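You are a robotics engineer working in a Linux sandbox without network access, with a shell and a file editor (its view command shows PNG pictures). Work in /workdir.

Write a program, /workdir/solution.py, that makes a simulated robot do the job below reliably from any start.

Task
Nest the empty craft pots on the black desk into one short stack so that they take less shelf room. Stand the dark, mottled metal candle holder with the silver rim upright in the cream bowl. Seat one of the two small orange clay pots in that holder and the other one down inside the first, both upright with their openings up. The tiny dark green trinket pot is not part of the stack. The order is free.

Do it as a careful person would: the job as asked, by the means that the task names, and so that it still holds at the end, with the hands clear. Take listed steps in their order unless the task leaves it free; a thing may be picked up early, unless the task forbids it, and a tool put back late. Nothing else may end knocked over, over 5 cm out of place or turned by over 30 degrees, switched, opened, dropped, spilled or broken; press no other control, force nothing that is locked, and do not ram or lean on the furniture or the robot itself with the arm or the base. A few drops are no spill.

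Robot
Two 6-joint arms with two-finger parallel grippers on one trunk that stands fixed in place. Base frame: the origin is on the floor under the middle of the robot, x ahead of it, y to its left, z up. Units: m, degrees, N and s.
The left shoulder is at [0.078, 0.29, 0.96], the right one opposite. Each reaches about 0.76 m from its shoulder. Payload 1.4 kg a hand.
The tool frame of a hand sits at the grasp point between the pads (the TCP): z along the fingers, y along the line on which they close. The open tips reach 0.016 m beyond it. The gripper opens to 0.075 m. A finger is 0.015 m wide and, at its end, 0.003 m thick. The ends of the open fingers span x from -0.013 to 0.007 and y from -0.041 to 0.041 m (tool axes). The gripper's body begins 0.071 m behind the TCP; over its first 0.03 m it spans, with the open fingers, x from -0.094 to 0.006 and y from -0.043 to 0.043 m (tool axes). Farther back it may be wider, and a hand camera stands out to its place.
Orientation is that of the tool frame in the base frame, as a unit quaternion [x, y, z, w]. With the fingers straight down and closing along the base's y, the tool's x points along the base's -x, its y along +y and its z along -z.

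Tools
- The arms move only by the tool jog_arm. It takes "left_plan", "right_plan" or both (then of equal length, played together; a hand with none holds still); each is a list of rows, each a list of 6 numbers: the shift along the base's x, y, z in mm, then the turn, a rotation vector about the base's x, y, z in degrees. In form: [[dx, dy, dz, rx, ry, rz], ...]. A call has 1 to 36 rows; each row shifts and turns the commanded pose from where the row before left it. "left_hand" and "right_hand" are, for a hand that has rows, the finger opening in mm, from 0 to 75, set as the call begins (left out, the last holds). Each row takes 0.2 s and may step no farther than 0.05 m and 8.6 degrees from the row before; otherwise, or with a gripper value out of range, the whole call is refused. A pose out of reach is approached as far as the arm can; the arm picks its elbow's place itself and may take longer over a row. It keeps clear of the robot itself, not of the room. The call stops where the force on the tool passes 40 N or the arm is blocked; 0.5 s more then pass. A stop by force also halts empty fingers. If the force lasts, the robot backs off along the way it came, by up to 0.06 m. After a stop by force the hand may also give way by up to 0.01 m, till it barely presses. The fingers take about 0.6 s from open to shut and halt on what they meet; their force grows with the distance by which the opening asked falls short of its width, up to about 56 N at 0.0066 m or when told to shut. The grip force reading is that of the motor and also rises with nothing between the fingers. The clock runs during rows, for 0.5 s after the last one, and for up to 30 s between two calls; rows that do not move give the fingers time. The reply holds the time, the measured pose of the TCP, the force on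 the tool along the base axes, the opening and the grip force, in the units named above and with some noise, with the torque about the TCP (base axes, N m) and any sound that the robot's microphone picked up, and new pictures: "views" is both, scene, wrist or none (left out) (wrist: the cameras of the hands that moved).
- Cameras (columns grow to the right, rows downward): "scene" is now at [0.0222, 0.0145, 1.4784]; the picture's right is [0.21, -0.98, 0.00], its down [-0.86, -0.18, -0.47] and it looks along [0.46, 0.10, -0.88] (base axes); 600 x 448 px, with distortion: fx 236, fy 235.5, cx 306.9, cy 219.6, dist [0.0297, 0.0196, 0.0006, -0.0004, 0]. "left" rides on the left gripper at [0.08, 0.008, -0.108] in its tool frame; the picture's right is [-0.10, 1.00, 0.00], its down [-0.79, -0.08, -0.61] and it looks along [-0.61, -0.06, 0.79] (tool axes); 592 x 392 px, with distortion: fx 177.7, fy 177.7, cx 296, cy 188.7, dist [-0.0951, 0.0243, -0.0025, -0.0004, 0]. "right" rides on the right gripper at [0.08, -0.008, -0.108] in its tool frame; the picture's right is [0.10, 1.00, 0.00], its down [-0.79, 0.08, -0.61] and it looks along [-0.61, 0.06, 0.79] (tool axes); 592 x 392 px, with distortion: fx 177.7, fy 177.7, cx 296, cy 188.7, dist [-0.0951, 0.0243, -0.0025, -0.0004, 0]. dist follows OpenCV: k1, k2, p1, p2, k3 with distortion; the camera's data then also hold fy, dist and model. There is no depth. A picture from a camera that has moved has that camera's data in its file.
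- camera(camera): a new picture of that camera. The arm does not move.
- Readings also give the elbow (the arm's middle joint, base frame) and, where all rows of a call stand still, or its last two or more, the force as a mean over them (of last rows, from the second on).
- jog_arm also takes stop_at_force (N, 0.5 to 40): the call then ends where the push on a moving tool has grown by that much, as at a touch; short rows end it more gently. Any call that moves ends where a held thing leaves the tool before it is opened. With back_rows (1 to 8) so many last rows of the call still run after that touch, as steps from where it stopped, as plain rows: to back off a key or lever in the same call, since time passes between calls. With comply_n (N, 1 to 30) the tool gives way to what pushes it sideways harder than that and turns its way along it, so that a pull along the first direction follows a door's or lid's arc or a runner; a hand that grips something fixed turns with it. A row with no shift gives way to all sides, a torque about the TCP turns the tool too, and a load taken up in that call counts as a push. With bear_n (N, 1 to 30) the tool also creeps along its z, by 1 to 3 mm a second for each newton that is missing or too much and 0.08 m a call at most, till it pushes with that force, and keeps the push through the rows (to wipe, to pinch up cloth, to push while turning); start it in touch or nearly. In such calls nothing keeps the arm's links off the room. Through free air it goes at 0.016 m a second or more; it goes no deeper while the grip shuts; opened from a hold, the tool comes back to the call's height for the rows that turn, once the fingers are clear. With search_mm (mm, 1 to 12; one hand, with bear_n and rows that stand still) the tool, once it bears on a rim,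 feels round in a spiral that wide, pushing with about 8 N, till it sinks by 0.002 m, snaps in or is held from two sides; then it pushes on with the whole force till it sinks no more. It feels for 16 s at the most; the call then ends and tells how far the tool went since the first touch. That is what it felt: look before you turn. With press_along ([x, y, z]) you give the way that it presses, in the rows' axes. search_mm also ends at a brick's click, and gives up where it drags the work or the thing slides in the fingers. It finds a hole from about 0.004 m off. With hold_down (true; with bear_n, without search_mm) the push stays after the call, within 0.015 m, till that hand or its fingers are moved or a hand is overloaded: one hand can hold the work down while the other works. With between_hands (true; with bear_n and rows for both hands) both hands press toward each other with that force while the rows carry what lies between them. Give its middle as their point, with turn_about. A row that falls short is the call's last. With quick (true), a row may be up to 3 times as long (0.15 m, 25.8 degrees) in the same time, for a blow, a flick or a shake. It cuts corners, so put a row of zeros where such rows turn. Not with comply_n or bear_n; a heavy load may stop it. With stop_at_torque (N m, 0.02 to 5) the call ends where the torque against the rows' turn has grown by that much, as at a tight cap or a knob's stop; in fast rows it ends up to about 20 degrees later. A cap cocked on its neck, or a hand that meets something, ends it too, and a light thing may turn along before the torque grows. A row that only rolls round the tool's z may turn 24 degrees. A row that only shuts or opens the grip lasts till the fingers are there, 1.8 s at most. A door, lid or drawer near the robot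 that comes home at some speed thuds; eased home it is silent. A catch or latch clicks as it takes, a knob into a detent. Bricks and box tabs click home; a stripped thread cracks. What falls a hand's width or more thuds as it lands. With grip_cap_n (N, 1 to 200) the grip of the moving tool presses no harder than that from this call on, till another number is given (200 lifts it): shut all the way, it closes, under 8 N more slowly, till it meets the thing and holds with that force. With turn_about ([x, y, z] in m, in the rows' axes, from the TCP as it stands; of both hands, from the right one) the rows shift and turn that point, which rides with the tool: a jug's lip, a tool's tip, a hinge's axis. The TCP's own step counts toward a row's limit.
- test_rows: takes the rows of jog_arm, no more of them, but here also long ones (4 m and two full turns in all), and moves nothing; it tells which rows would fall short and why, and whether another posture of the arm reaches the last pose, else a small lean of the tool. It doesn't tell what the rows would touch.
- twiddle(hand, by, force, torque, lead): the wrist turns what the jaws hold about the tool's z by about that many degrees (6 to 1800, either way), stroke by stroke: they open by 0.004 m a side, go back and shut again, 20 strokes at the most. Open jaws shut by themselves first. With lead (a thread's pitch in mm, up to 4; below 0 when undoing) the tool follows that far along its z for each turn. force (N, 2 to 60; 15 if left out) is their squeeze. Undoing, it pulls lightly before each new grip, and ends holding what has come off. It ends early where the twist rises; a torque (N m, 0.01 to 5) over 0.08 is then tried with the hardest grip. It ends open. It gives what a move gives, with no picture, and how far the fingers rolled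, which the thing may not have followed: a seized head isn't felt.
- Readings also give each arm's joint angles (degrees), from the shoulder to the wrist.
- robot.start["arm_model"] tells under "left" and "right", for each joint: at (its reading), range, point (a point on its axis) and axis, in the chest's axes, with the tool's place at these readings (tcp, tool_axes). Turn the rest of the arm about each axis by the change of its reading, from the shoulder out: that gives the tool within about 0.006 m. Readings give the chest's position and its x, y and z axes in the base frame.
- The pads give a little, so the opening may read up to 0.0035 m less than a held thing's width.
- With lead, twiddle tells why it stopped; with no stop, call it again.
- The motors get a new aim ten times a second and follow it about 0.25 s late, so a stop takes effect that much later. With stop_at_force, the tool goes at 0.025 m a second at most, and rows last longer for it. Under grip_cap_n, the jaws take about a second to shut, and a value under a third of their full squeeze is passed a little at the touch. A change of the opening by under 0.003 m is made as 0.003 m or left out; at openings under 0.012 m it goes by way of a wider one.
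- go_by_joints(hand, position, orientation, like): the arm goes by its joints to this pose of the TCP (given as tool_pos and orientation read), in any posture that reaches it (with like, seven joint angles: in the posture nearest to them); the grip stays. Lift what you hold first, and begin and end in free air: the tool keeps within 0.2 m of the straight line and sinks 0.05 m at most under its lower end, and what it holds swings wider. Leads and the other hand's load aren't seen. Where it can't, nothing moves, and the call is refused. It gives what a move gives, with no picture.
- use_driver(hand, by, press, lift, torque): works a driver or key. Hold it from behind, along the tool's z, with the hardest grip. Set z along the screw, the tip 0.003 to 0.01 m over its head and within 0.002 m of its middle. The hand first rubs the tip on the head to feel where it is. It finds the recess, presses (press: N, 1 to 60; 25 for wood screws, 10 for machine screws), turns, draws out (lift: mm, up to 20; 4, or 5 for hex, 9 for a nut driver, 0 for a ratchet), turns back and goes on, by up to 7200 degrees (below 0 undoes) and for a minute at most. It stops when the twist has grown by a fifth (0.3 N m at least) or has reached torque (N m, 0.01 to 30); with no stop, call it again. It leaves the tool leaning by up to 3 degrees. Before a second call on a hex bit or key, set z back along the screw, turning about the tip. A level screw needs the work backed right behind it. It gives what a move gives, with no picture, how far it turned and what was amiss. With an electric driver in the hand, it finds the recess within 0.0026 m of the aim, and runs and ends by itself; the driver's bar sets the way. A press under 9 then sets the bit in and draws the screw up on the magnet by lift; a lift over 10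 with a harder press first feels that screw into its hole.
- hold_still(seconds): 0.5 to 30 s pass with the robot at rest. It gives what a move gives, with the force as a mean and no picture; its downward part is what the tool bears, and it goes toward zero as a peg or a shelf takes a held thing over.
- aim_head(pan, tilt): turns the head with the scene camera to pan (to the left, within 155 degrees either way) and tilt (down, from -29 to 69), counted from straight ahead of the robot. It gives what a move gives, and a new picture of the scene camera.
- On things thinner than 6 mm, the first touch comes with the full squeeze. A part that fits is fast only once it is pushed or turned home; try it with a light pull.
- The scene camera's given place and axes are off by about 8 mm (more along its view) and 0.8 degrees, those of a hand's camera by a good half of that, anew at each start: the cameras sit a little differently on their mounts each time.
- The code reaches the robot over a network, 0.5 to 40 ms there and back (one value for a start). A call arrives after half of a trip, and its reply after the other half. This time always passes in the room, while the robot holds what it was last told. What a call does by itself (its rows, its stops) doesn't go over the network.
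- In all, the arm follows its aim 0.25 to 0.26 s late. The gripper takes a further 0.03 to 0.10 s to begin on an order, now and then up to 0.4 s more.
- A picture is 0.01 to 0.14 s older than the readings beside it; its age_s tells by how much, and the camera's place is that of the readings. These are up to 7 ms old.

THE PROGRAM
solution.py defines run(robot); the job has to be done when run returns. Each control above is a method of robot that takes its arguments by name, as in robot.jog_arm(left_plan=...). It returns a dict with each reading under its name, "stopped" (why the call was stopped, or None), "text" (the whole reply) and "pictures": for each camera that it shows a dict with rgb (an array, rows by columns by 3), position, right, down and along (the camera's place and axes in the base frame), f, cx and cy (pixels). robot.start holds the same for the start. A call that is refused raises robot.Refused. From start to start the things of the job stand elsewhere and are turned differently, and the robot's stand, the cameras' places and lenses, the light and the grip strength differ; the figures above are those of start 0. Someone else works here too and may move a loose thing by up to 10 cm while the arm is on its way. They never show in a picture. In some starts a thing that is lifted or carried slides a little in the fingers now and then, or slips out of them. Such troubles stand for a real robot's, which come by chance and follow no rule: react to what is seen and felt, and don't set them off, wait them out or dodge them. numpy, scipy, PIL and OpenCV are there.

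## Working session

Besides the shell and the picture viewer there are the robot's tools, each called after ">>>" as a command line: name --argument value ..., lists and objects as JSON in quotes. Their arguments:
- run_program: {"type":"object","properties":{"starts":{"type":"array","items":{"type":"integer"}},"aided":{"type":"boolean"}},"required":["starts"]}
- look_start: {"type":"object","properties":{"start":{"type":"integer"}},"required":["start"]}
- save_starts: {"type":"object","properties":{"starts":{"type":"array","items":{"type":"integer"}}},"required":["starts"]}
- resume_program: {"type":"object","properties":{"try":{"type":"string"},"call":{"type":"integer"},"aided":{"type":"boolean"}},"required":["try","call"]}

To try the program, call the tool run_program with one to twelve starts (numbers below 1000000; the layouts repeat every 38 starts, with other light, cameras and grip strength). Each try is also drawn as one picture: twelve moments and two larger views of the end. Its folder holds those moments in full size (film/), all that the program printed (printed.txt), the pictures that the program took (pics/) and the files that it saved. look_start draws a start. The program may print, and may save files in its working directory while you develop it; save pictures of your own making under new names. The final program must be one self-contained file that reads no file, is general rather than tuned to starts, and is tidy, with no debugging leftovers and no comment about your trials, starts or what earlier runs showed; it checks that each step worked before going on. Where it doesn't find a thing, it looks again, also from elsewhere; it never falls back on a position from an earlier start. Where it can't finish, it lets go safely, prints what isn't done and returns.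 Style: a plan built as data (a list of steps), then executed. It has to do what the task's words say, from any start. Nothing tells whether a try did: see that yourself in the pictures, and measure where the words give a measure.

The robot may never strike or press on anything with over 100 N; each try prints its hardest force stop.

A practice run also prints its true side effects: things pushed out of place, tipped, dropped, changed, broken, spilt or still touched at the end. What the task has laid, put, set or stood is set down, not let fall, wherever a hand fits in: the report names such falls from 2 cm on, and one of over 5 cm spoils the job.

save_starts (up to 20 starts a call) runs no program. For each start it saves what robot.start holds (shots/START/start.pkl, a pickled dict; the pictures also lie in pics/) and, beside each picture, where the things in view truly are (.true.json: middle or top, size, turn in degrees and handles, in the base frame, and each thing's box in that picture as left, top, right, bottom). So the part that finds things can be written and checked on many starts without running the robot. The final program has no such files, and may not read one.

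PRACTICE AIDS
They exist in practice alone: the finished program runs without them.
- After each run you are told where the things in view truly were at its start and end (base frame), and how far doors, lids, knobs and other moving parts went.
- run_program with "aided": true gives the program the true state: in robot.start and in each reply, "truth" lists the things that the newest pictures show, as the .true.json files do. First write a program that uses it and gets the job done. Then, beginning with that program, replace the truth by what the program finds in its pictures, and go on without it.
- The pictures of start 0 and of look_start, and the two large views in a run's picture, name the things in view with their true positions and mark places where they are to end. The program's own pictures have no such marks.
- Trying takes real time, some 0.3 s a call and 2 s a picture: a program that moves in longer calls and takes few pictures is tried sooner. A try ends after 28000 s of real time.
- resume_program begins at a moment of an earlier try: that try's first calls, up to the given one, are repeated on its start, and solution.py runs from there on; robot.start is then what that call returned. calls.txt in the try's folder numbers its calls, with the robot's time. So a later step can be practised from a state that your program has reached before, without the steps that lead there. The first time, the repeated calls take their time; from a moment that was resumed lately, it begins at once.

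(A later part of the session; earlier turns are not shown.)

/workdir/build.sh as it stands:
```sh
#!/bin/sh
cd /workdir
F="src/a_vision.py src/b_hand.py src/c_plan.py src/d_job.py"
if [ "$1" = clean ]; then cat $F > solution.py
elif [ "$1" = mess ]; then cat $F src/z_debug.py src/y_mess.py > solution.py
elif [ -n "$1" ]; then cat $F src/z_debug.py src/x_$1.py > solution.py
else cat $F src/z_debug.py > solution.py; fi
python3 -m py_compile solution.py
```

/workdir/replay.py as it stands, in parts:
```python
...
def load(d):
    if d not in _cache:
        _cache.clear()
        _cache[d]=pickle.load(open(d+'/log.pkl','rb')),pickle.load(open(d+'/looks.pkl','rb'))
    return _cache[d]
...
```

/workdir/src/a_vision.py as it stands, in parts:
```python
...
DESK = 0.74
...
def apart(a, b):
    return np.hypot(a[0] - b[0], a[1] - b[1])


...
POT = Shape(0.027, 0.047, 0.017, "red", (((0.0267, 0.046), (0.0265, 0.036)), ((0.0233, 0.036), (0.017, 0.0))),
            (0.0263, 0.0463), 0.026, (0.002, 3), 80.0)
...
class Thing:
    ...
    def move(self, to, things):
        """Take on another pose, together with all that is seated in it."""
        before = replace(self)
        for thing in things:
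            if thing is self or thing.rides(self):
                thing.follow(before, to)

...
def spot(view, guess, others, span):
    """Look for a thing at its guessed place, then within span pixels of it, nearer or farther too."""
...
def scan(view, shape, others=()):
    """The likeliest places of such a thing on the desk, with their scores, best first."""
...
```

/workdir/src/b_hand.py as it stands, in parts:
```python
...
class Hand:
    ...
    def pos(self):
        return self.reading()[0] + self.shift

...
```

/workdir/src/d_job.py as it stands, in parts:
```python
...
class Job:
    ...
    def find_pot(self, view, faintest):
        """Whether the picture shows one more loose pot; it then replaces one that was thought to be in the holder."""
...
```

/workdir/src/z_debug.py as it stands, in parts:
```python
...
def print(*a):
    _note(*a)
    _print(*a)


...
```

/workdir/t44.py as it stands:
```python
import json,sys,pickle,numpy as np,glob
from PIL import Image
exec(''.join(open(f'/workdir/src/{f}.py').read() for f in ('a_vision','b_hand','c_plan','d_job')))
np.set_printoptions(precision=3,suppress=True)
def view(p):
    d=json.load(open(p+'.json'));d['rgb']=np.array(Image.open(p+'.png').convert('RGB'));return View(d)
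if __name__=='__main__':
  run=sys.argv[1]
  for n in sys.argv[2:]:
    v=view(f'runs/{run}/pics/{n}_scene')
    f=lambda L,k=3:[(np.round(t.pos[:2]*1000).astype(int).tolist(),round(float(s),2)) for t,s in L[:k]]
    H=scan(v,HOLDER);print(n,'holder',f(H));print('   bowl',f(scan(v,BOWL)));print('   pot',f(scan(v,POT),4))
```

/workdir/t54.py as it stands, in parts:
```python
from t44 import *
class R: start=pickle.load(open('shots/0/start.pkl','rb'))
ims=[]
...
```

>>> run_program --starts '[308,264,149,266]' --aided true

```text
start 308: the program ran to its end; ended at 345 s after 197 calls; force stops 0; side effects: none; picture: runs/047_start308/film.png
truly, at the start (base frame, m): votive holder middle [0.728, -0.128, 0.771], turned -119.0 degrees; sorting bowl middle [0.755, 0.174, 0.762], turned 138.0 degrees; small clay pot middle [0.564, 0.061, 0.763], turned 118.0 degrees; small clay pot middle [0.441, 0.177, 0.763], turned -24.0 degrees; trinket pot lid middle [0.546, 0.404, 0.781], turned -45.0 degrees; trinket pot middle [0.546, 0.404, 0.757], turned -45.0 degrees
truly, at the end (base frame, m): votive holder middle [0.757, 0.174, 0.78], turned -42.0 degrees; sorting bowl middle [0.755, 0.174, 0.762], turned 138.0 degrees; small clay pot middle [0.753, 0.167, 0.802], turned 141.0 degrees; small clay pot middle [0.754, 0.167, 0.776], turned 6.0 degrees; trinket pot lid middle [0.546, 0.404, 0.781], turned -45.0 degrees; trinket pot middle [0.546, 0.404, 0.757], turned -45.0 degrees
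plan 16s: holder>[38  4] r49N; pot>holder l12R; pot>pot l32; holder>bowl l62R
  !! call 61 t=131.3 ['stopped in row 7 (left hand): the held thing left the tool; the commanded pose is now the measured one']
Setback: stopped in row 7 (left hand): the held thing left the tool; the commanded pose is now the measured one
tumble0 7s pot q1.07 tilt 0 yaw 0 [579.  81. 764.] truth ([0.564, 0.061, 0.763], 0)
tumble1 6s pot q1.05 tilt 0 yaw 0 [454. 221. 764.] truth ([0.437, 0.195, 0.763], 0)
plan 4s: pot>holder l12R; pot>pot l32; holder>bowl l62R
Done: both pots are nested in the holder, and the holder stands in the bowl.
end tilts [('holder', 4), ('g bowl', 0), ('ay pot', 3), ('ay pot', 4)]

start 264: the program ran to its end; ended at 206 s after 146 calls; force stops 0; side effects: none; picture: runs/047_start264/film.png
truly, at the start (base frame, m): votive holder middle [0.501, -0.191, 0.771], turned -9.0 degrees; sorting bowl middle [0.712, -0.118, 0.762], turned 178.0 degrees; small clay pot middle [0.402, 0.027, 0.763], turned 113.0 degrees; small clay pot middle [0.452, 0.165, 0.763], turned 54.0 degrees; trinket pot lid middle [0.696, 0.2, 0.781], turned -90.0 degrees
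truly, at the end (base frame, m): votive holder middle [0.713, -0.118, 0.78], turned 1.0 degrees; sorting bowl middle [0.712, -0.118, 0.762], turned 178.0 degrees; small clay pot middle [0.719, -0.126, 0.776], turned 101.0 degrees; small clay pot middle [0.717, -0.125, 0.803], turned 28.0 degrees
plan 4s: pot>holder r12R; pot>pot r42; holder>bowl r57R
Done: both pots are nested in the holder, and the holder stands in the bowl.
end tilts [('holder', 2), ('g bowl', 0), ('ay pot', 2), ('ay pot', 3)]

start 149: the program ran to its end; ended at 291 s after 203 calls; force stops 0; side effects: none; picture: runs/047_start149/film.png
truly, at the start (base frame, m): votive holder middle [0.656, -0.152, 0.771], turned 53.0 degrees; sorting bowl middle [0.71, 0.034, 0.762], turned 124.0 degrees; small clay pot middle [0.535, 0.085, 0.763], turned 136.0 degrees; small clay pot middle [0.628, 0.185, 0.763], turned 162.0 degrees
truly, at the end (base frame, m): votive holder middle [0.71, 0.034, 0.78], turned 63.0 degrees; sorting bowl middle [0.71, 0.034, 0.762], turned 124.0 degrees; small clay pot middle [0.714, 0.037, 0.776], turned 85.0 degrees; small clay pot middle [0.714, 0.036, 0.802], turned 131.0 degrees
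plan 10s: holder>[56 -6] r37R; pot>holder r32R; pot>pot l42; holder>bowl l57R
Done: both pots are nested in the holder, and the holder stands in the bowl.
end tilts [('holder', 1), ('g bowl', 0), ('ay pot', 1), ('ay pot', 1)]

start 266: the program ran to its end; ended at 276 s after 188 calls; force stops 0; side effects: none; picture: runs/047_start266/film.png
truly, at the start (base frame, m): votive holder middle [0.665, -0.056, 0.771], turned 109.0 degrees; sorting bowl middle [0.539, 0.188, 0.762], turned -6.0 degrees; small clay pot middle [0.542, -0.031, 0.763], turned 15.0 degrees; small clay pot middle [0.378, 0.333, 0.763], turned 70.0 degrees; trinket pot lid middle [0.444, 0.447, 0.781], turned -45.0 degrees; trinket pot middle [0.444, 0.447, 0.757], turned -45.0 degrees
truly, at the end (base frame, m): votive holder middle [0.538, 0.188, 0.78], turned 160.0 degrees; sorting bowl middle [0.539, 0.188, 0.762], turned -7.0 degrees; small clay pot middle [0.537, 0.184, 0.802], turned 65.0 degrees; small clay pot middle [0.537, 0.185, 0.776], turned 62.0 degrees; trinket pot lid middle [0.444, 0.447, 0.781], turned -45.0 degrees; trinket pot middle [0.444, 0.447, 0.757], turned -45.0 degrees
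plan 3s: holder>[42  4] r47R; pot>holder l12R; pot>pot r27; holder>bowl l12R
Done: both pots are nested in the holder, and the holder stands in the bowl.
end tilts [('holder', 2), ('g bowl', 0), ('ay pot', 2), ('ay pot', 2)]
```

```bash
cd /workdir && ls runs | tail -5 && grep -c "development hooks" solution.py; grep -n aim_head runs/046_start308/calls.txt | head -3; grep -n aim_head runs/020_start149/calls.txt | head -4; grep -n aim_head runs/046_start264/calls.txt | head -4; diff old/v17/d_job.py src/d_job.py
```

```text
046_start323
047_start149
047_start264
047_start266
047_start308
1
13:13 26.1 s aim_head
63:63 135.2 s aim_head
78:78 178.8 s aim_head
23:23 42.6 s aim_head
93:93 151.5 s aim_head
104:104 181.3 s aim_head
115:115 211.5 s aim_head
13:13 26.6 s aim_head
139:139 193.2 s aim_head
234:234 331.1 s aim_head
235:235 333.5 s aim_head
20c20
<         self.things, self.unprepared = [], list(self.hands)
---
>         self.things, self.mirages, self.unprepared = [], [], list(self.hands)
55a56
>         self.mirages, last_known = [], self.holder.pos
56a58
>             self.holder.pos = last_known
71c73,74
<                 return found[1] + 0.15 * (moved < 0.14) + 0.15 * (moved < 0.03)
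---
>                 refuted = sum(m.shape is thing.shape and apart(m.pos, found[0].pos) < 0.045 for m in self.mirages)
>                 return found[1] + 0.15 * (moved < 0.14) + 0.15 * (moved < 0.03) - 0.15 * refuted
76c79
<         holder = likeliest(self.holder, scan(view, HOLDER), 0.72)
---
>         holder = likeliest(self.holder, scan(view, HOLDER), 0.55)
97,98c100,101
<         view.cover(self.holder.points(np.vstack([ring(HOLDER.radius, h) for h in (0, 0.08)])))
<         found, score = scan(view, POT, [self.holder] + self.pots)[0]
---
>         view.cover(self.holder.points(np.vstack([ring(HOLDER.radius, h) for h in (0, 0.08)])), POT.cue)
>         found, score = scan(view, POT, [self.holder.root] + self.pots)[0]
139,140c142,144
<         found = ((not holder.on or self.bowl in seen)
<                  and (holder in seen or self.examine(holder))
---
>         there = holder in seen or self.examine(holder)
>         self.mirages += [replace(holder)] * (not there)
>         found = (there and (not holder.on or self.bowl in seen)
403a408,409
>         if not self.undone():
>             return
```

>>> resume_program --try "046_start308" --call 63 --aided true

```text
start 308: the program ran to its end; ended at 331 s after 133 calls; force stops 0; side effects: none; picture: runs/048_start308/film.png
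truly, at the start (base frame, m): votive holder middle [0.728, -0.128, 0.771], turned -119.0 degrees; sorting bowl middle [0.755, 0.174, 0.762], turned 138.0 degrees; small clay pot middle [0.564, 0.061, 0.763], turned 118.0 degrees; small clay pot middle [0.441, 0.177, 0.763], turned -24.0 degrees; trinket pot lid middle [0.546, 0.404, 0.781], turned -45.0 degrees; trinket pot middle [0.546, 0.404, 0.757], turned -45.0 degrees
truly, at the end (base frame, m): votive holder middle [0.756, 0.175, 0.78], turned -48.0 degrees; sorting bowl middle [0.755, 0.174, 0.762], turned 138.0 degrees; small clay pot middle [0.754, 0.17, 0.802], turned 139.0 degrees; small clay pot middle [0.755, 0.171, 0.776], turned 6.0 degrees; trinket pot lid middle [0.546, 0.404, 0.781], turned -45.0 degrees; trinket pot middle [0.546, 0.404, 0.757], turned -45.0 degrees
plan 10s: pot>holder l12R; pot>pot l32; holder>bowl l62R
Done: both pots are nested in the holder, and the holder stands in the bowl.
end tilts [('holder', 3), ('g bowl', 0), ('ay pot', 4), ('ay pot', 3)]
```

>>> resume_program --try "020_start149" --call 93 --aided true

```text
start 149: the program ran to its end; ended at 556 s after 149 calls; force stops 0; side effects: tower pots tipped; picture: runs/049_start149/film.png
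truly, at the start (base frame, m): votive holder middle [0.656, -0.152, 0.771], turned 53.0 degrees; sorting bowl middle [0.71, 0.034, 0.762], turned 124.0 degrees; small clay pot middle [0.535, 0.085, 0.763], turned 136.0 degrees; small clay pot middle [0.628, 0.185, 0.763], turned 162.0 degrees
truly, at the end (base frame, m): votive holder middle [0.578, -0.051, 0.771], turned 58.0 degrees; sorting bowl middle [0.71, 0.034, 0.762], turned 124.0 degrees; small clay pot middle [0.67, -0.575, 0.02], turned 148.0 degrees; small clay pot middle [0.628, 0.185, 0.763], turned 162.0 degrees
Not done: the stack is unfinished, because not all of its things are to be seen
end tilts [('holder', 0), ('g bowl', 0), ('ay pot', 82), ('ay pot', 0)]
```

>>> resume_program --try "046_start264" --call 234 --aided true

```text
start 264: the program ran to its end; ended at 370 s after 18 calls; force stops 0; side effects: none; picture: runs/050_start264/film.png
truly, at the start (base frame, m): votive holder middle [0.501, -0.191, 0.771], turned -9.0 degrees; sorting bowl middle [0.712, -0.118, 0.762], turned 178.0 degrees; small clay pot middle [0.402, 0.027, 0.763], turned 113.0 degrees; small clay pot middle [0.452, 0.165, 0.763], turned 54.0 degrees; trinket pot lid middle [0.696, 0.2, 0.781], turned -90.0 degrees
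truly, at the end (base frame, m): votive holder middle [0.712, -0.119, 0.78], turned 5.0 degrees; sorting bowl middle [0.712, -0.118, 0.762], turned 178.0 degrees; small clay pot middle [0.716, -0.127, 0.776], turned 98.0 degrees; small clay pot middle [0.717, -0.126, 0.802], turned 33.0 degrees
Done: both pots are nested in the holder, and the holder stands in the bowl.
end tilts [('holder', 2), ('g bowl', 0), ('ay pot', 2), ('ay pot', 3)]
```

```bash
cd /workdir && cut -c1-170 runs/020_start149/printed.txt | head -6; python3 - <<'EOF'
import pickle
start,log=pickle.load(open('/workdir/runs/020_start149/log.pkl','rb'))
last=None
for i,(n,k,r) in enumerate(log[:95]):
    P=[(t['centre'],t['tilt']) for t in r.get('truth',[]) if 'clay' in t['name']]
    if i>70 and (P or r.get('stopped')): print(i+1,r['t'],P,(r.get('stopped') or '')[:70])
EOF
ls runs/046_start264/pics | grep png | sed -n '/269_scene/,/300_scene/p' | tr '\n' ' '
cat > t55.py <<'EOF'
from t44 import *
class R: start=pickle.load(open('shots/0/start.pkl','rb'))
def state(h,b,known):
    j=Job(R);j.holder.pos=np.r_[h];j.bowl.pos=np.r_[b,DESK];j.holder.on=j.bowl if apart(h,b)<0.03 else None
    for pot,base in zip(j.pots,[j.holder]+j.pots): pot.on,pot.pos=base,base.seat
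    if known: j.pots[1].on,j.pots[1].pos=None,np.r_[known,DESK]
    j.things=[j.bowl,j.holder]+j.pots
    return j
def test(run,n,j):
    v=view(f'runs/{run}/pics/{n}')
    j.holder.move(replace(j.holder,pos=np.r_[spot(v,j.holder,[],36).thing.pos[:2],j.holder.pos[2]]),j.things) if not j.holder.on else None
    before=[p.on for p in j.pots];ok=j.find_pot(v,0.4)
    print(run,n,ok,[p.pos[:2] for p,b in zip(j.pots,before) if b and not p.on],[round(float(s),2) for t,s in scan(v,POT,[j.holder.root]+j.pots)[:1]])
for n in ('092_left','096_right','110_left','114_right'): test('046_start308',n,state((0.371,0.017,DESK),(0.755,0.174),(0.564,0.061)))
for n in sys.argv[1:]: test('046_start264',n,state((0.712,-0.118,0.749),(0.712,-0.118),None))
EOF
python3 t55.py $(ls runs/046_start264/pics | grep png | sed -n '/270_scene/,/282_scene/p' | grep -v scene | tail -2 | sed 's/.png//')
```

```text
plan 15s: holder>[56 -6] r37; pot>holder r32; pot>pot l42; holder>bowl l57
  !! call 88 t=140.0 ['heard: thud, thud, thud', 'stopped in row 9 (right hand): the held thing left the tool; the commanded pose is now the measured one']
Setback: stopped in row 9 (right hand): the held thing left the tool; the commanded pose is now the measured one
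Setback: not all things of the stack are to be seen
Setback: not all things of the stack are to be seen
Setback: not all things of the stack are to be seen
72 121.2 [([0.535, 0.085, 0.763], 0), ([0.628, 0.185, 0.763], 0)] 
73 122.7 [([0.535, 0.085, 0.763], 0), ([0.628, 0.185, 0.763], 0)] 
74 123.6 [([0.535, 0.085, 0.763], 0), ([0.628, 0.185, 0.763], 0)] 
75 124.5 [([0.535, 0.085, 0.763], 0), ([0.628, 0.185, 0.763], 0)] 
76 125.4 [([0.535, 0.085, 0.763], 0), ([0.628, 0.185, 0.763], 0)] 
77 126.4 [([0.535, 0.085, 0.763], 0), ([0.628, 0.185, 0.763], 0)] 
78 127.3 [([0.535, 0.085, 0.763], 0), ([0.628, 0.185, 0.763], 0)] 
79 128.2 [([0.535, 0.085, 0.763], 0), ([0.628, 0.185, 0.763], 0)] 
80 129.5 [([0.535, 0.085, 0.763], 0), ([0.628, 0.185, 0.763], 0)] 
81 130.5 [([0.535, 0.085, 0.763], 0), ([0.628, 0.185, 0.763], 0)] 
82 131.4 [([0.535, 0.085, 0.763], 0), ([0.628, 0.185, 0.763], 0)] 
83 132.1 [([0.535, 0.085, 0.763], 0), ([0.628, 0.185, 0.763], 0)] 
84 133.2 [([0.535, 0.085, 0.763], 0), ([0.628, 0.185, 0.763], 0)] 
85 134.1 [([0.535, 0.085, 0.763], 0), ([0.628, 0.185, 0.763], 0)] 
86 135.0 [([0.535, 0.085, 0.763], 0), ([0.628, 0.185, 0.763], 0)] 
87 137.3 [([0.537, 0.089, 0.766], 9), ([0.628, 0.185, 0.763], 0)] 
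88 140.0 [([0.599, -0.238, 0.058], 108), ([0.628, 0.185, 0.763], 0)] stopped in row 9 (right hand): the held thing left the tool; the comma
89 141.5 [([0.67, -0.575, 0.02], 82), ([0.628, 0.185, 0.763], 0)] 
90 143.1 [([0.67, -0.575, 0.02], 82), ([0.628, 0.185, 0.763], 0)] 
91 144.4 [([0.67, -0.575, 0.02], 82), ([0.628, 0.185, 0.763], 0)] 
92 150.5 [([0.67, -0.575, 0.02], 82), ([0.628, 0.185, 0.763], 0)] 
93 151.5 [([0.67, -0.575, 0.02], 82), ([0.628, 0.185, 0.763], 0)] 
94 157.5 [([0.67, -0.575, 0.02], 82), ([0.628, 0.185, 0.763], 0)] 
95 158.2 [([0.67, -0.575, 0.02], 82), ([0.628, 0.185, 0.763], 0)] 
269_scene.png 270_scene.png 272_right.png 273_right.png 277_left.png 280_right.png 282_scene.png 284_right.png 285_right.png 287_scene.png 288_scene.png 290_right.png 291_right.png 294_left.png 298_right.png 300_scene.png 046_start308 092_left True [array([0.415, 0.055])] [0.25]
046_start308 096_right True [array([0.415, 0.085])] [0.23]
046_start308 110_left True [array([0.415, 0.055])] [0.24]
046_start308 114_right True [array([0.415, 0.085])] [0.2]
046_start264 277_left False [] [0.23]
046_start264 280_right False [] [0.14]
```

```bash
cd /workdir && ./build.sh clean && awk 'length>120{print FILENAME": "FNR}' solution.py; grep -nE "truth|open\(|pickle|debug|_note|trial|start [0-9]|practice" solution.py; python3 - <<'EOF'
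import ast,re
s=open('/workdir/solution.py').read();t=ast.parse(s)
names=set()
for n in ast.walk(t):
    if isinstance(n,(ast.FunctionDef,ast.ClassDef)): names.add(n.name)
    if isinstance(n,(ast.Import,ast.ImportFrom)): names|={a.asname or a.name for a in n.names}
    if isinstance(n,ast.Name) and isinstance(n.ctx,ast.Store): names.add(n.id)
    if isinstance(n,ast.arg): names.add(n.arg)
print('used once:',[n for n in names if len(re.findall(r'\b'+re.escape(n)+r'\b',s))<2])
EOF
mkdir -p old/v18; cp src/* old/v18/; cp solution.py old/v18/solution_clean.py; md5sum solution.py; ls runs | sed 's/.*_start//' | sort -n | uniq | awk '$1>=266' | tr '\n' ' '
```

```text
used once: ['run']
1bd129acc4cd62f8511099d374b7d90c  solution.py
266 269 276 277 278 279 284 285 289 307 308 314 315 317 323 1000 1006 1007 1038 1076 1114 1152 
```

>>> run_program --starts '[343,344,345,346,347,348,349,350,351,352,353,354]'

```text
start 343: the program ran to its end; ended at 320 s after 194 calls; force stops 0; side effects: none; picture: runs/051_start343/film.png
truly, at the start (base frame, m): votive holder middle [0.622, -0.181, 0.771], turned -126.0 degrees; sorting bowl middle [0.609, 0.146, 0.762], turned 88.0 degrees; small clay pot middle [0.544, -0.037, 0.763], turned -167.0 degrees; small clay pot middle [0.436, 0.185, 0.763], turned 156.0 degrees; trinket pot lid middle [0.522, 0.311, 0.781], turned -45.0 degrees; trinket pot middle [0.522, 0.311, 0.757], turned -45.0 degrees
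truly, at the end (base frame, m): votive holder middle [0.61, 0.146, 0.78], turned -61.0 degrees; sorting bowl middle [0.609, 0.146, 0.762], turned 88.0 degrees; small clay pot middle [0.608, 0.143, 0.802], turned -125.0 degrees; small clay pot middle [0.608, 0.144, 0.776], turned 173.0 degrees; trinket pot lid middle [0.522, 0.311, 0.781], turned -45.0 degrees; trinket pot middle [0.522, 0.311, 0.757], turned -45.0 degrees
Setback: the pot is not where it was
Done: both pots are nested in the holder, and the holder stands in the bowl.

start 344: the program ran to its end; ended at 223 s after 148 calls; force stops 0; side effects: none; picture: runs/051_start344/film.png
truly, at the start (base frame, m): votive holder middle [0.508, -0.103, 0.771], turned 172.0 degrees; sorting bowl middle [0.694, -0.107, 0.762], turned -75.0 degrees; small clay pot middle [0.451, 0.024, 0.763], turned -67.0 degrees; small clay pot middle [0.682, 0.083, 0.763], turned -28.0 degrees
truly, at the end (base frame, m): votive holder middle [0.695, -0.106, 0.78], turned 173.0 degrees; sorting bowl middle [0.694, -0.107, 0.762], turned -75.0 degrees; small clay pot middle [0.702, -0.112, 0.776], turned -75.0 degrees; small clay pot middle [0.7, -0.114, 0.802], turned -33.0 degrees
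truly, parts that move: printer head clean button slides from 0 (shut) to 3 (open) mm: -0 at the start, -0 to -0 on the way, -0 at the end
Done: both pots are nested in the holder, and the holder stands in the bowl.

start 345: the program ran to its end; ended at 364 s after 223 calls; force stops 0; side effects: none; picture: runs/051_start345/film.png
truly, at the start (base frame, m): votive holder middle [0.82, -0.186, 0.771], turned -154.0 degrees; sorting bowl middle [0.684, 0.0, 0.762], turned 141.0 degrees; small clay pot middle [0.605, -0.155, 0.763], turned -22.0 degrees; small clay pot middle [0.637, 0.137, 0.763], turned -99.0 degrees; trinket pot lid middle [0.629, 0.262, 0.781], turned -45.0 degrees; trinket pot middle [0.629, 0.262, 0.757], turned -45.0 degrees
truly, at the end (base frame, m): votive holder middle [0.684, -0.001, 0.78], turned -83.0 degrees; sorting bowl middle [0.684, 0.0, 0.762], turned 140.0 degrees; small clay pot middle [0.681, -0.01, 0.804], turned 38.0 degrees; small clay pot middle [0.682, -0.01, 0.776], turned -59.0 degrees
Done: both pots are nested in the holder, and the holder stands in the bowl.

start 346: the program ran to its end; ended at 338 s after 198 calls; force stops 0; side effects: none; picture: runs/051_start346/film.png
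truly, at the start (base frame, m): votive holder middle [0.728, -0.128, 0.771], turned -119.0 degrees; sorting bowl middle [0.755, 0.174, 0.762], turned 138.0 degrees; small clay pot middle [0.564, 0.061, 0.763], turned 118.0 degrees; small clay pot middle [0.44, 0.178, 0.763], turned -24.0 degrees; trinket pot lid middle [0.546, 0.405, 0.781], turned -45.0 degrees; trinket pot middle [0.546, 0.405, 0.757], turned -45.0 degrees
truly, at the end (base frame, m): votive holder middle [0.755, 0.175, 0.78], turned -49.0 degrees; sorting bowl middle [0.755, 0.174, 0.762], turned 138.0 degrees; small clay pot middle [0.758, 0.166, 0.802], turned 141.0 degrees; small clay pot middle [0.758, 0.167, 0.776], turned 10.0 degrees; trinket pot lid middle [0.546, 0.405, 0.781], turned -45.0 degrees; trinket pot middle [0.546, 0.405, 0.757], turned -45.0 degrees
Setback: the pot is not where it was
Done: both pots are nested in the holder, and the holder stands in the bowl.

start 347: the program ran to its end; ended at 364 s after 235 calls; force stops 0; side effects: none; picture: runs/051_start347/film.png
truly, at the start (base frame, m): votive holder middle [0.696, -0.238, 0.771], turned -106.0 degrees; sorting bowl middle [0.648, -0.023, 0.762], turned -160.0 degrees; small clay pot middle [0.402, -0.017, 0.763], turned -117.0 degrees; small clay pot middle [0.515, 0.182, 0.763], turned -8.0 degrees; trinket pot lid middle [0.472, 0.26, 0.781], turned -45.0 degrees; trinket pot middle [0.472, 0.26, 0.757], turned -45.0 degrees
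truly, at the end (base frame, m): votive holder middle [0.65, -0.022, 0.78], turned -96.0 degrees; sorting bowl middle [0.649, -0.023, 0.762], turned -159.0 degrees; small clay pot middle [0.638, -0.021, 0.802], turned -120.0 degrees; small clay pot middle [0.64, -0.022, 0.776], turned -52.0 degrees; trinket pot lid middle [0.472, 0.26, 0.781], turned -45.0 degrees; trinket pot middle [0.472, 0.26, 0.757], turned -45.0 degrees
Setback: the pot is not where it was
Done: both pots are nested in the holder, and the holder stands in the bowl.

start 348: the program ran to its end; ended at 275 s after 168 calls; force stops 0; side effects: none; picture: runs/051_start348/film.png
truly, at the start (base frame, m): votive holder middle [0.571, -0.207, 0.771], turned -89.0 degrees; sorting bowl middle [0.52, 0.109, 0.762], turned -127.0 degrees; small clay pot middle [0.326, 0.07, 0.763], turned 114.0 degrees; small clay pot middle [0.377, 0.194, 0.763], turned 169.0 degrees
truly, at the end (base frame, m): votive holder middle [0.521, 0.109, 0.78], turned -84.0 degrees; sorting bowl middle [0.52, 0.109, 0.762], turned -127.0 degrees; small clay pot middle [0.517, 0.113, 0.776], turned 70.0 degrees; small clay pot middle [0.516, 0.113, 0.802], turned 132.0 degrees
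Setback: the pot is not where it was
Done: both pots are nested in the holder, and the holder stands in the bowl.

start 349: the program ran to its end; ended at 288 s after 195 calls; force stops 0; side effects: none; picture: runs/051_start349/film.png
truly, at the start (base frame, m): votive holder middle [0.556, -0.243, 0.771], turned -159.0 degrees; sorting bowl middle [0.619, 0.052, 0.762], turned -79.0 degrees; small clay pot middle [0.497, -0.098, 0.763], turned -177.0 degrees; small clay pot middle [0.56, 0.198, 0.763], turned 101.0 degrees
truly, at the end (base frame, m): votive holder middle [0.619, 0.052, 0.78], turned -118.0 degrees; sorting bowl middle [0.619, 0.052, 0.762], turned -79.0 degrees; small clay pot middle [0.623, 0.05, 0.776], turned -136.0 degrees; small clay pot middle [0.623, 0.05, 0.802], turned 100.0 degrees
Done: both pots are nested in the holder, and the holder stands in the bowl.

start 350: the program ran to its end; ended at 342 s after 249 calls; force stops 0; side effects: none; picture: runs/051_start350/film.png
truly, at the start (base frame, m): votive holder middle [0.538, -0.09, 0.771], turned -142.0 degrees; sorting bowl middle [0.723, 0.02, 0.762], turned 133.0 degrees; small clay pot middle [0.399, 0.053, 0.763], turned -170.0 degrees; small clay pot middle [0.495, 0.251, 0.763], turned -23.0 degrees
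truly, at the end (base frame, m): votive holder middle [0.717, 0.024, 0.78], turned -81.0 degrees; sorting bowl middle [0.716, 0.025, 0.762], turned 136.0 degrees; small clay pot middle [0.711, 0.023, 0.776], turned -150.0 degrees; small clay pot middle [0.709, 0.023, 0.802], turned -14.0 degrees
Setback: the fingers do not get round the holder
Done: both pots are nested in the holder, and the holder stands in the bowl.

start 351: the program ran to its end; ended at 204 s after 155 calls; force stops 0; side effects: none; picture: runs/051_start351/film.png
truly, at the start (base frame, m): votive holder middle [0.563, 0.058, 0.771], turned -123.0 degrees; sorting bowl middle [0.621, 0.24, 0.762], turned 48.0 degrees; small clay pot middle [0.433, -0.028, 0.763], turned 72.0 degrees; small clay pot middle [0.453, 0.212, 0.763], turned -39.0 degrees; trinket pot lid middle [0.389, 0.431, 0.781], turned -45.0 degrees; trinket pot middle [0.389, 0.431, 0.757], turned -45.0 degrees
truly, at the end (base frame, m): votive holder middle [0.621, 0.24, 0.78], turned -114.0 degrees; sorting bowl middle [0.621, 0.24, 0.762], turned 48.0 degrees; small clay pot middle [0.625, 0.246, 0.776], turned 98.0 degrees; small clay pot middle [0.625, 0.247, 0.802], turned -33.0 degrees; trinket pot lid middle [0.389, 0.431, 0.781], turned -45.0 degrees; trinket pot middle [0.389, 0.431, 0.757], turned -45.0 degrees
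Done: both pots are nested in the holder, and the holder stands in the bowl.

start 352: the program ran to its end; ended at 278 s after 176 calls; force stops 0; side effects: none; picture: runs/051_start352/film.png
truly, at the start (base frame, m): votive holder middle [0.767, -0.022, 0.771], turned 58.0 degrees; sorting bowl middle [0.753, 0.193, 0.762], turned 138.0 degrees; small clay pot middle [0.636, 0.021, 0.763], turned 133.0 degrees; small clay pot middle [0.617, 0.223, 0.763], turned -125.0 degrees
truly, at the end (base frame, m): votive holder middle [0.754, 0.193, 0.78], turned 94.0 degrees; sorting bowl middle [0.753, 0.193, 0.762], turned 138.0 degrees; small clay pot middle [0.755, 0.199, 0.803], turned 134.0 degrees; small clay pot middle [0.756, 0.2, 0.776], turned -148.0 degrees; trinket pot lid middle [0.617, 0.405, 0.781], turned -45.0 degrees; trinket pot middle [0.617, 0.405, 0.757], turned -45.0 degrees
Done: both pots are nested in the holder, and the holder stands in the bowl.

start 353: the program ran to its end; ended at 285 s after 183 calls; force stops 0; side effects: none; picture: runs/051_start353/film.png
truly, at the start (base frame, m): votive holder middle [0.724, -0.008, 0.771], turned 158.0 degrees; sorting bowl middle [0.551, 0.194, 0.762], turned 127.0 degrees; small clay pot middle [0.54, -0.017, 0.763], turned 15.0 degrees; small clay pot middle [0.401, 0.344, 0.763], turned 114.0 degrees; trinket pot lid middle [0.474, 0.488, 0.781], turned -45.0 degrees; trinket pot middle [0.474, 0.488, 0.757], turned -45.0 degrees
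truly, at the end (base frame, m): votive holder middle [0.551, 0.195, 0.78], turned 162.0 degrees; sorting bowl middle [0.551, 0.194, 0.762], turned 127.0 degrees; small clay pot middle [0.555, 0.201, 0.802], turned 41.0 degrees; small clay pot middle [0.554, 0.2, 0.776], turned 105.0 degrees; trinket pot lid middle [0.474, 0.488, 0.781], turned -45.0 degrees; trinket pot middle [0.474, 0.488, 0.757], turned -45.0 degrees
Done: both pots are nested in the holder, and the holder stands in the bowl.

start 354: the program ran to its end; ended at 483 s after 296 calls; force stops 0; side effects: none; picture: runs/051_start354/film.png
truly, at the start (base frame, m): votive holder middle [0.803, -0.159, 0.771], turned -71.0 degrees; sorting bowl middle [0.706, 0.075, 0.762], turned 103.0 degrees; small clay pot middle [0.66, -0.126, 0.763], turned 97.0 degrees; small clay pot middle [0.598, -0.011, 0.763], turned -139.0 degrees; trinket pot lid middle [0.613, 0.207, 0.781], turned -45.0 degrees; trinket pot middle [0.613, 0.207, 0.757], turned -45.0 degrees
truly, at the end (base frame, m): votive holder middle [0.705, 0.074, 0.78], turned -7.0 degrees; sorting bowl middle [0.704, 0.076, 0.762], turned 104.0 degrees; small clay pot middle [0.707, 0.075, 0.776], turned 124.0 degrees; small clay pot middle [0.706, 0.077, 0.802], turned 124.0 degrees
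Setback: stopped in row 7 (right hand): the held thing left the tool; the commanded pose is now the measured one
Setback: the holder is not seen in its place
Done: both pots are nested in the holder, and the holder stands in the bowl.
```

```bash
cd /workdir && md5sum solution.py old/v18/solution_clean.py && wc -l solution.py && ls runs | tail -14 && cat runs/051_start354/printed.txt && tail -60 runs/051_start354/calls.txt | cut -c1-200
```

```text
1bd129acc4cd62f8511099d374b7d90c  solution.py
1bd129acc4cd62f8511099d374b7d90c  old/v18/solution_clean.py
1484 solution.py
049_start149
050_start264
051_start343
051_start344
051_start345
051_start346
051_start347
051_start348
051_start349
051_start350
051_start351
051_start352
051_start353
051_start354
Setback: stopped in row 7 (right hand): the held thing left the tool; the commanded pose is now the measured one
Setback: the holder is not seen in its place
Done: both pots are nested in the holder, and the holder stands in the bowl.
237 396.6 s jog_arm
238 397.6 s jog_arm
239 399.7 s jog_arm
240 402.0 s jog_arm
241 402.9 s jog_arm
242 403.9 s jog_arm
243 404.8 s jog_arm
244 405.5 s jog_arm
245 410.4 s jog_arm
246 411.1 s jog_arm
247 414.0 s jog_arm
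248 414.9 s jog_arm
249 415.9 s jog_arm
250 416.8 s jog_arm
251 417.5 s jog_arm
252 418.5 s jog_arm
253 419.5 s jog_arm
254 420.4 s jog_arm
255 421.3 s jog_arm
256 422.2 s jog_arm
257 423.2 s jog_arm
258 424.1 s jog_arm
259 425.6 s jog_arm
260 426.5 s jog_arm
261 427.5 s jog_arm
262 428.6 s jog_arm
263 429.7 s jog_arm
264 430.6 s jog_arm
265 431.6 s jog_arm
266 432.3 s jog_arm
267 433.7 s jog_arm
268 434.6 s jog_arm
269 435.8 s jog_arm
270 436.7 s jog_arm
271 437.6 s jog_arm
272 438.6 s jog_arm
273 439.3 s jog_arm
274 441.6 s jog_arm
275 442.5 s jog_arm
276 443.4 s jog_arm
277 444.3 s jog_arm
278 445.7 s jog_arm
279 446.6 s jog_arm
280 447.5 s jog_arm
281 448.6 s jog_arm
282 449.8 s jog_arm
283 450.7 s jog_arm
284 451.6 s jog_arm
285 452.6 s jog_arm
286 453.7 s jog_arm
287 454.4 s jog_arm
288 456.0 s jog_arm
289 459.2 s jog_arm
290 459.9 s jog_arm
291 466.2 s jog_arm
292 467.2 s aim_head
293 475.4 s jog_arm
294 476.1 s jog_arm
295 477.0 s jog_arm
296 482.9 s jog_arm
```

View /workdir/runs/051_start354/film.png

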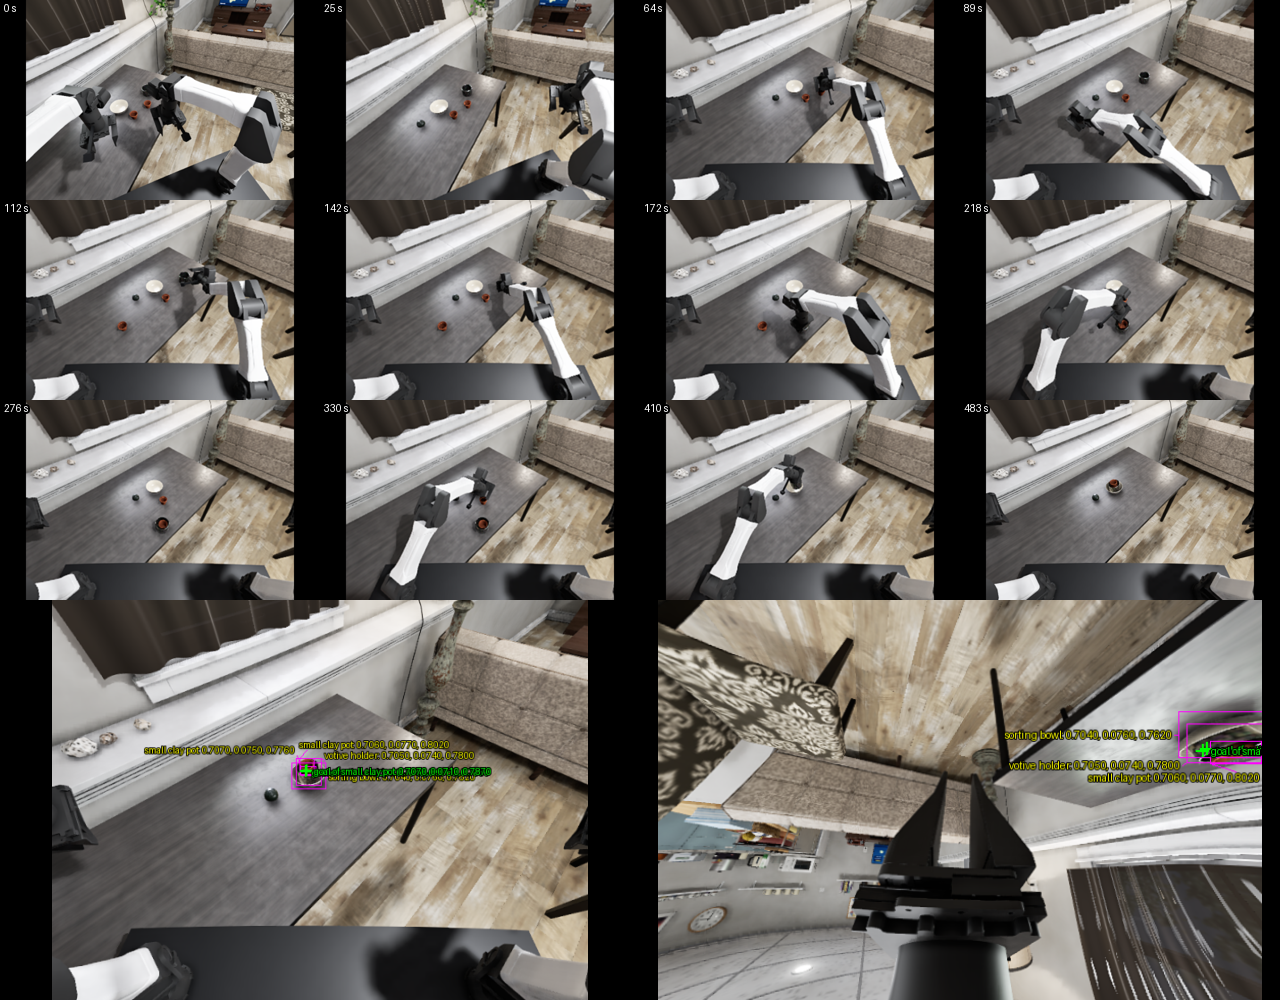

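```bash
cd /workdir && ls runs/051_start354 runs/051_start354/pics | head -100; sed -n 1,130p runs/051_start354/calls.txt | cut -c1-160 | awk '{printf "%s | ", $0} NR%4==0 {print ""}'; for i in $(seq 343 354); do echo "== $i"; cat runs/051_start$i/printed.txt; done
```

```text
runs/051_start354:
calls.txt
film
film.png
pics
printed.txt
solution.py

runs/051_start354/pics:
000_left.json
000_left.png
000_right.json
000_right.png
000_scene.json
000_scene.png
004_left.json
004_left.png
006_left.json
006_left.png
012_right.json
012_right.png
014_right.json
014_right.png
017_scene.json
017_scene.png
020_right.json
020_right.png
025_right.json
025_right.png
035_right.json
035_right.png
044_right.json
044_right.png
047_right.json
047_right.png
053_right.json
053_right.png
063_right.json
063_right.png
070_right.json
070_right.png
073_right.json
073_right.png
076_right.json
076_right.png
081_right.json
081_right.png
085_right.json
085_right.png
096_right.json
096_right.png
099_right.json
099_right.png
103_right.json
103_right.png
112_right.json
112_right.png
117_right.json
117_right.png
121_left.json
121_left.png
124_left.json
124_left.png
131_left.json
131_left.png
137_left.json
137_left.png
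140_left.json
140_left.png
144_left.json
144_left.png
154_left.json
154_left.png
158_left.json
158_left.png
162_right.json
162_right.png
166_right.json
166_right.png
178_right.json
178_right.png
191_scene.json
191_scene.png
193_left.json
193_left.png
194_left.json
194_left.png
198_right.json
198_right.png
200_right.json
200_right.png
204_left.json
204_left.png
212_left.json
212_left.png
223_left.json
223_left.png
231_left.json
231_left.png
233_left.json
1 4.6 s jog_arm | 2 6.3 s jog_arm | 3 7.0 s jog_arm | 4 8.8 s jog_arm | 
5 9.5 s jog_arm | 6 12.9 s jog_arm | 7 17.2 s jog_arm | 8 18.9 s jog_arm | 
9 19.7 s jog_arm | 10 21.4 s jog_arm | 11 22.1 s jog_arm | 12 25.4 s jog_arm | 
13 26.7 s aim_head | 14 52.6 s jog_arm | 15 53.4 s jog_arm | 16 56.2 s jog_arm | 
17 57.1 s jog_arm | 18 58.0 s jog_arm | 19 58.7 s jog_arm | 20 60.2 s jog_arm | 
21 61.1 s jog_arm | 22 62.0 s jog_arm | 23 63.0 s jog_arm | 24 63.9 s jog_arm | 
25 64.8 s jog_arm | 26 66.1 s jog_arm | 27 67.1 s jog_arm | 28 67.8 s jog_arm | 
29 68.8 s jog_arm | 30 69.8 s jog_arm | 31 70.7 s jog_arm | 32 73.4 s jog_arm | 
33 75.9 s jog_arm | 34 76.9 s jog_arm | 35 77.6 s jog_arm | 36 83.7 s jog_arm | 
37 84.4 s jog_arm | 38 86.4 s jog_arm | 39 87.4 s jog_arm | 40 88.3 s jog_arm | 
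41 89.2 s jog_arm | 42 89.9 s jog_arm | 43 91.0 s jog_arm | 44 92.3 s jog_arm | 
45 93.2 s jog_arm | 46 94.2 s jog_arm | 47 95.3 s jog_arm | 48 96.4 s jog_arm | 
49 97.3 s jog_arm | 50 98.2 s jog_arm | 51 99.0 s jog_arm | 52 100.6 s jog_arm | 
53 101.9 s jog_arm | 54 105.1 s jog_arm | 55 106.0 s jog_arm | 56 106.7 s jog_arm | 
57 111.9 s jog_arm | 58 112.7 s jog_arm | 59 120.5 s jog_arm | 60 121.3 s jog_arm | 
61 123.4 s jog_arm | 62 124.4 s jog_arm | 63 125.3 s jog_arm | 64 126.3 s jog_arm | 
65 127.0 s jog_arm | 66 129.8 s jog_arm | 67 132.7 s jog_arm | 68 133.4 s jog_arm | 
69 134.9 s jog_arm | 70 136.2 s jog_arm | 71 140.2 s jog_arm | 72 142.2 s jog_arm | 
73 144.5 s jog_arm | 74 145.4 s jog_arm | 75 146.3 s jog_arm | 76 147.3 s jog_arm | 
77 148.0 s jog_arm | 78 154.1 s jog_arm | 79 154.8 s jog_arm | 80 157.0 s jog_arm | 
81 157.9 s jog_arm | 82 158.8 s jog_arm | 83 159.5 s jog_arm | 84 160.6 s jog_arm | 
85 161.5 s jog_arm | 86 162.4 s jog_arm | 87 163.8 s jog_arm | 88 164.9 s jog_arm | 
89 166.0 s jog_arm | 90 167.0 s jog_arm | 91 167.7 s jog_arm | 92 169.4 s jog_arm | 
93 172.5 s jog_arm | 94 173.4 s jog_arm | 95 174.2 s jog_arm | 96 180.2 s jog_arm | 
97 183.2 s jog_arm | 98 184.0 s jog_arm | 99 186.2 s jog_arm | 100 187.1 s jog_arm | 
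101 187.8 s jog_arm | 102 189.3 s jog_arm | 103 190.2 s jog_arm | 104 191.5 s jog_arm | 
105 192.4 s jog_arm | 106 193.4 s jog_arm | 107 194.1 s jog_arm | 108 195.1 s jog_arm | 
109 196.0 s jog_arm | 110 197.0 s jog_arm | 111 199.5 s jog_arm | 112 202.0 s jog_arm | 
113 202.7 s jog_arm | 114 207.1 s jog_arm | 115 207.8 s jog_arm | 116 210.0 s jog_arm | 
117 211.3 s jog_arm | 118 212.2 s jog_arm | 119 212.9 s jog_arm | 120 214.1 s jog_arm | 
121 215.4 s jog_arm | 122 216.3 s jog_arm | 123 217.2 s jog_arm | 124 218.4 s jog_arm | 
125 219.5 s jog_arm | 126 220.4 s jog_arm | 127 221.3 s jog_arm | 128 222.1 s jog_arm | 
129 223.8 s jog_arm | 130 226.9 s jog_arm | == 343
Setback: the pot is not where it was
Done: both pots are nested in the holder, and the holder stands in the bowl.
== 344
Done: both pots are nested in the holder, and the holder stands in the bowl.
== 345
Done: both pots are nested in the holder, and the holder stands in the bowl.
== 346
Setback: the pot is not where it was
Done: both pots are nested in the holder, and the holder stands in the bowl.
== 347
Setback: the pot is not where it was
Done: both pots are nested in the holder, and the holder stands in the bowl.
== 348
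Setback: the pot is not where it was
Done: both pots are nested in the holder, and the holder stands in the bowl.
== 349
Done: both pots are nested in the holder, and the holder stands in the bowl.
== 350
Setback: the fingers do not get round the holder
Done: both pots are nested in the holder, and the holder stands in the bowl.
== 351
Done: both pots are nested in the holder, and the holder stands in the bowl.
== 352
Done: both pots are nested in the holder, and the holder stands in the bowl.
== 353
Done: both pots are nested in the holder, and the holder stands in the bowl.
== 354
Setback: stopped in row 7 (right hand): the held thing left the tool; the commanded pose is now the measured one
Setback: the holder is not seen in its place
Done: both pots are nested in the holder, and the holder stands in the bowl.
```

```bash
cd /workdir && python3 -c "
from PIL import Image, ImageDraw
import glob,os
fs=sorted(glob.glob('runs/051_start354/pics/*.png'))
fs=[f for f in fs if 20<=int(os.path.basename(f)[:3])<=200]
W,H=296,196
n=len(fs);c=6;r=(n+c-1)//c
im=Image.new('RGB',(W*c,H*r))
for i,f in enumerate(fs):
    t=Image.open(f).convert('RGB').resize((W,H));ImageDraw.Draw(t).text((3,3),os.path.basename(f),fill=(255,255,0));im.paste(t,(W*(i%c),H*(i//c)))
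im.save('/tmp/m354.png');print(im.size)
"; sed -n 130,200p runs/051_start354/calls.txt | awk '{printf "%s | ", $0} NR%4==0 {print ""}'
```

```text
(1776, 1176)
130 226.9 s jog_arm | 131 227.8 s jog_arm | 132 228.6 s jog_arm | 133 233.6 s jog_arm | 
134 239.2 s jog_arm | 135 239.9 s jog_arm | 136 242.3 s jog_arm | 137 243.2 s jog_arm | 
138 244.1 s jog_arm | 139 244.8 s jog_arm | 140 246.2 s jog_arm | 141 247.2 s jog_arm | 
142 248.1 s jog_arm | 143 249.0 s jog_arm | 144 249.9 s jog_arm | 145 250.9 s jog_arm | 
146 251.8 s jog_arm | 147 253.1 s jog_arm | 148 254.1 s jog_arm | 149 255.0 s jog_arm | 
150 255.7 s jog_arm | 151 256.7 s jog_arm | 152 257.6 s jog_arm | 153 258.6 s jog_arm | 
154 261.3 s jog_arm | 155 263.9 s jog_arm | 156 265.5 s jog_arm | 157 267.0 s jog_arm | 
158 269.1 s jog_arm | 159 270.0 s jog_arm | 160 275.8 s jog_arm | 161 276.8 s aim_head | 
162 284.0 s jog_arm | 163 284.7 s jog_arm | 164 285.7 s jog_arm | 165 290.5 s jog_arm | 
166 296.1 s jog_arm | 167 296.8 s jog_arm | 168 300.1 s jog_arm | 169 300.8 s jog_arm | 
170 312.6 s jog_arm | 171 320.5 s jog_arm | 172 321.3 s jog_arm | 173 323.4 s jog_arm | 
174 324.4 s jog_arm | 175 325.3 s jog_arm | 176 326.2 s jog_arm | 177 327.1 s jog_arm | 
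178 328.1 s jog_arm | 179 329.0 s jog_arm | 180 329.7 s jog_arm | 181 331.1 s jog_arm | 
182 332.1 s jog_arm | 183 333.0 s jog_arm | 184 333.9 s jog_arm | 185 334.9 s jog_arm | 
186 335.9 s jog_arm | 187 336.8 s jog_arm | 188 338.1 s jog_arm | 189 339.0 s jog_arm | 
190 339.8 s jog_arm | 191 340.8 s jog_arm | 192 341.7 s jog_arm | 193 342.6 s jog_arm | 
194 345.3 s jog_arm | 195 347.9 s jog_arm | 196 348.8 s jog_arm | 197 349.5 s jog_arm | 
198 352.8 s jog_arm | 199 353.5 s jog_arm | 200 354.8 s jog_arm | 
```

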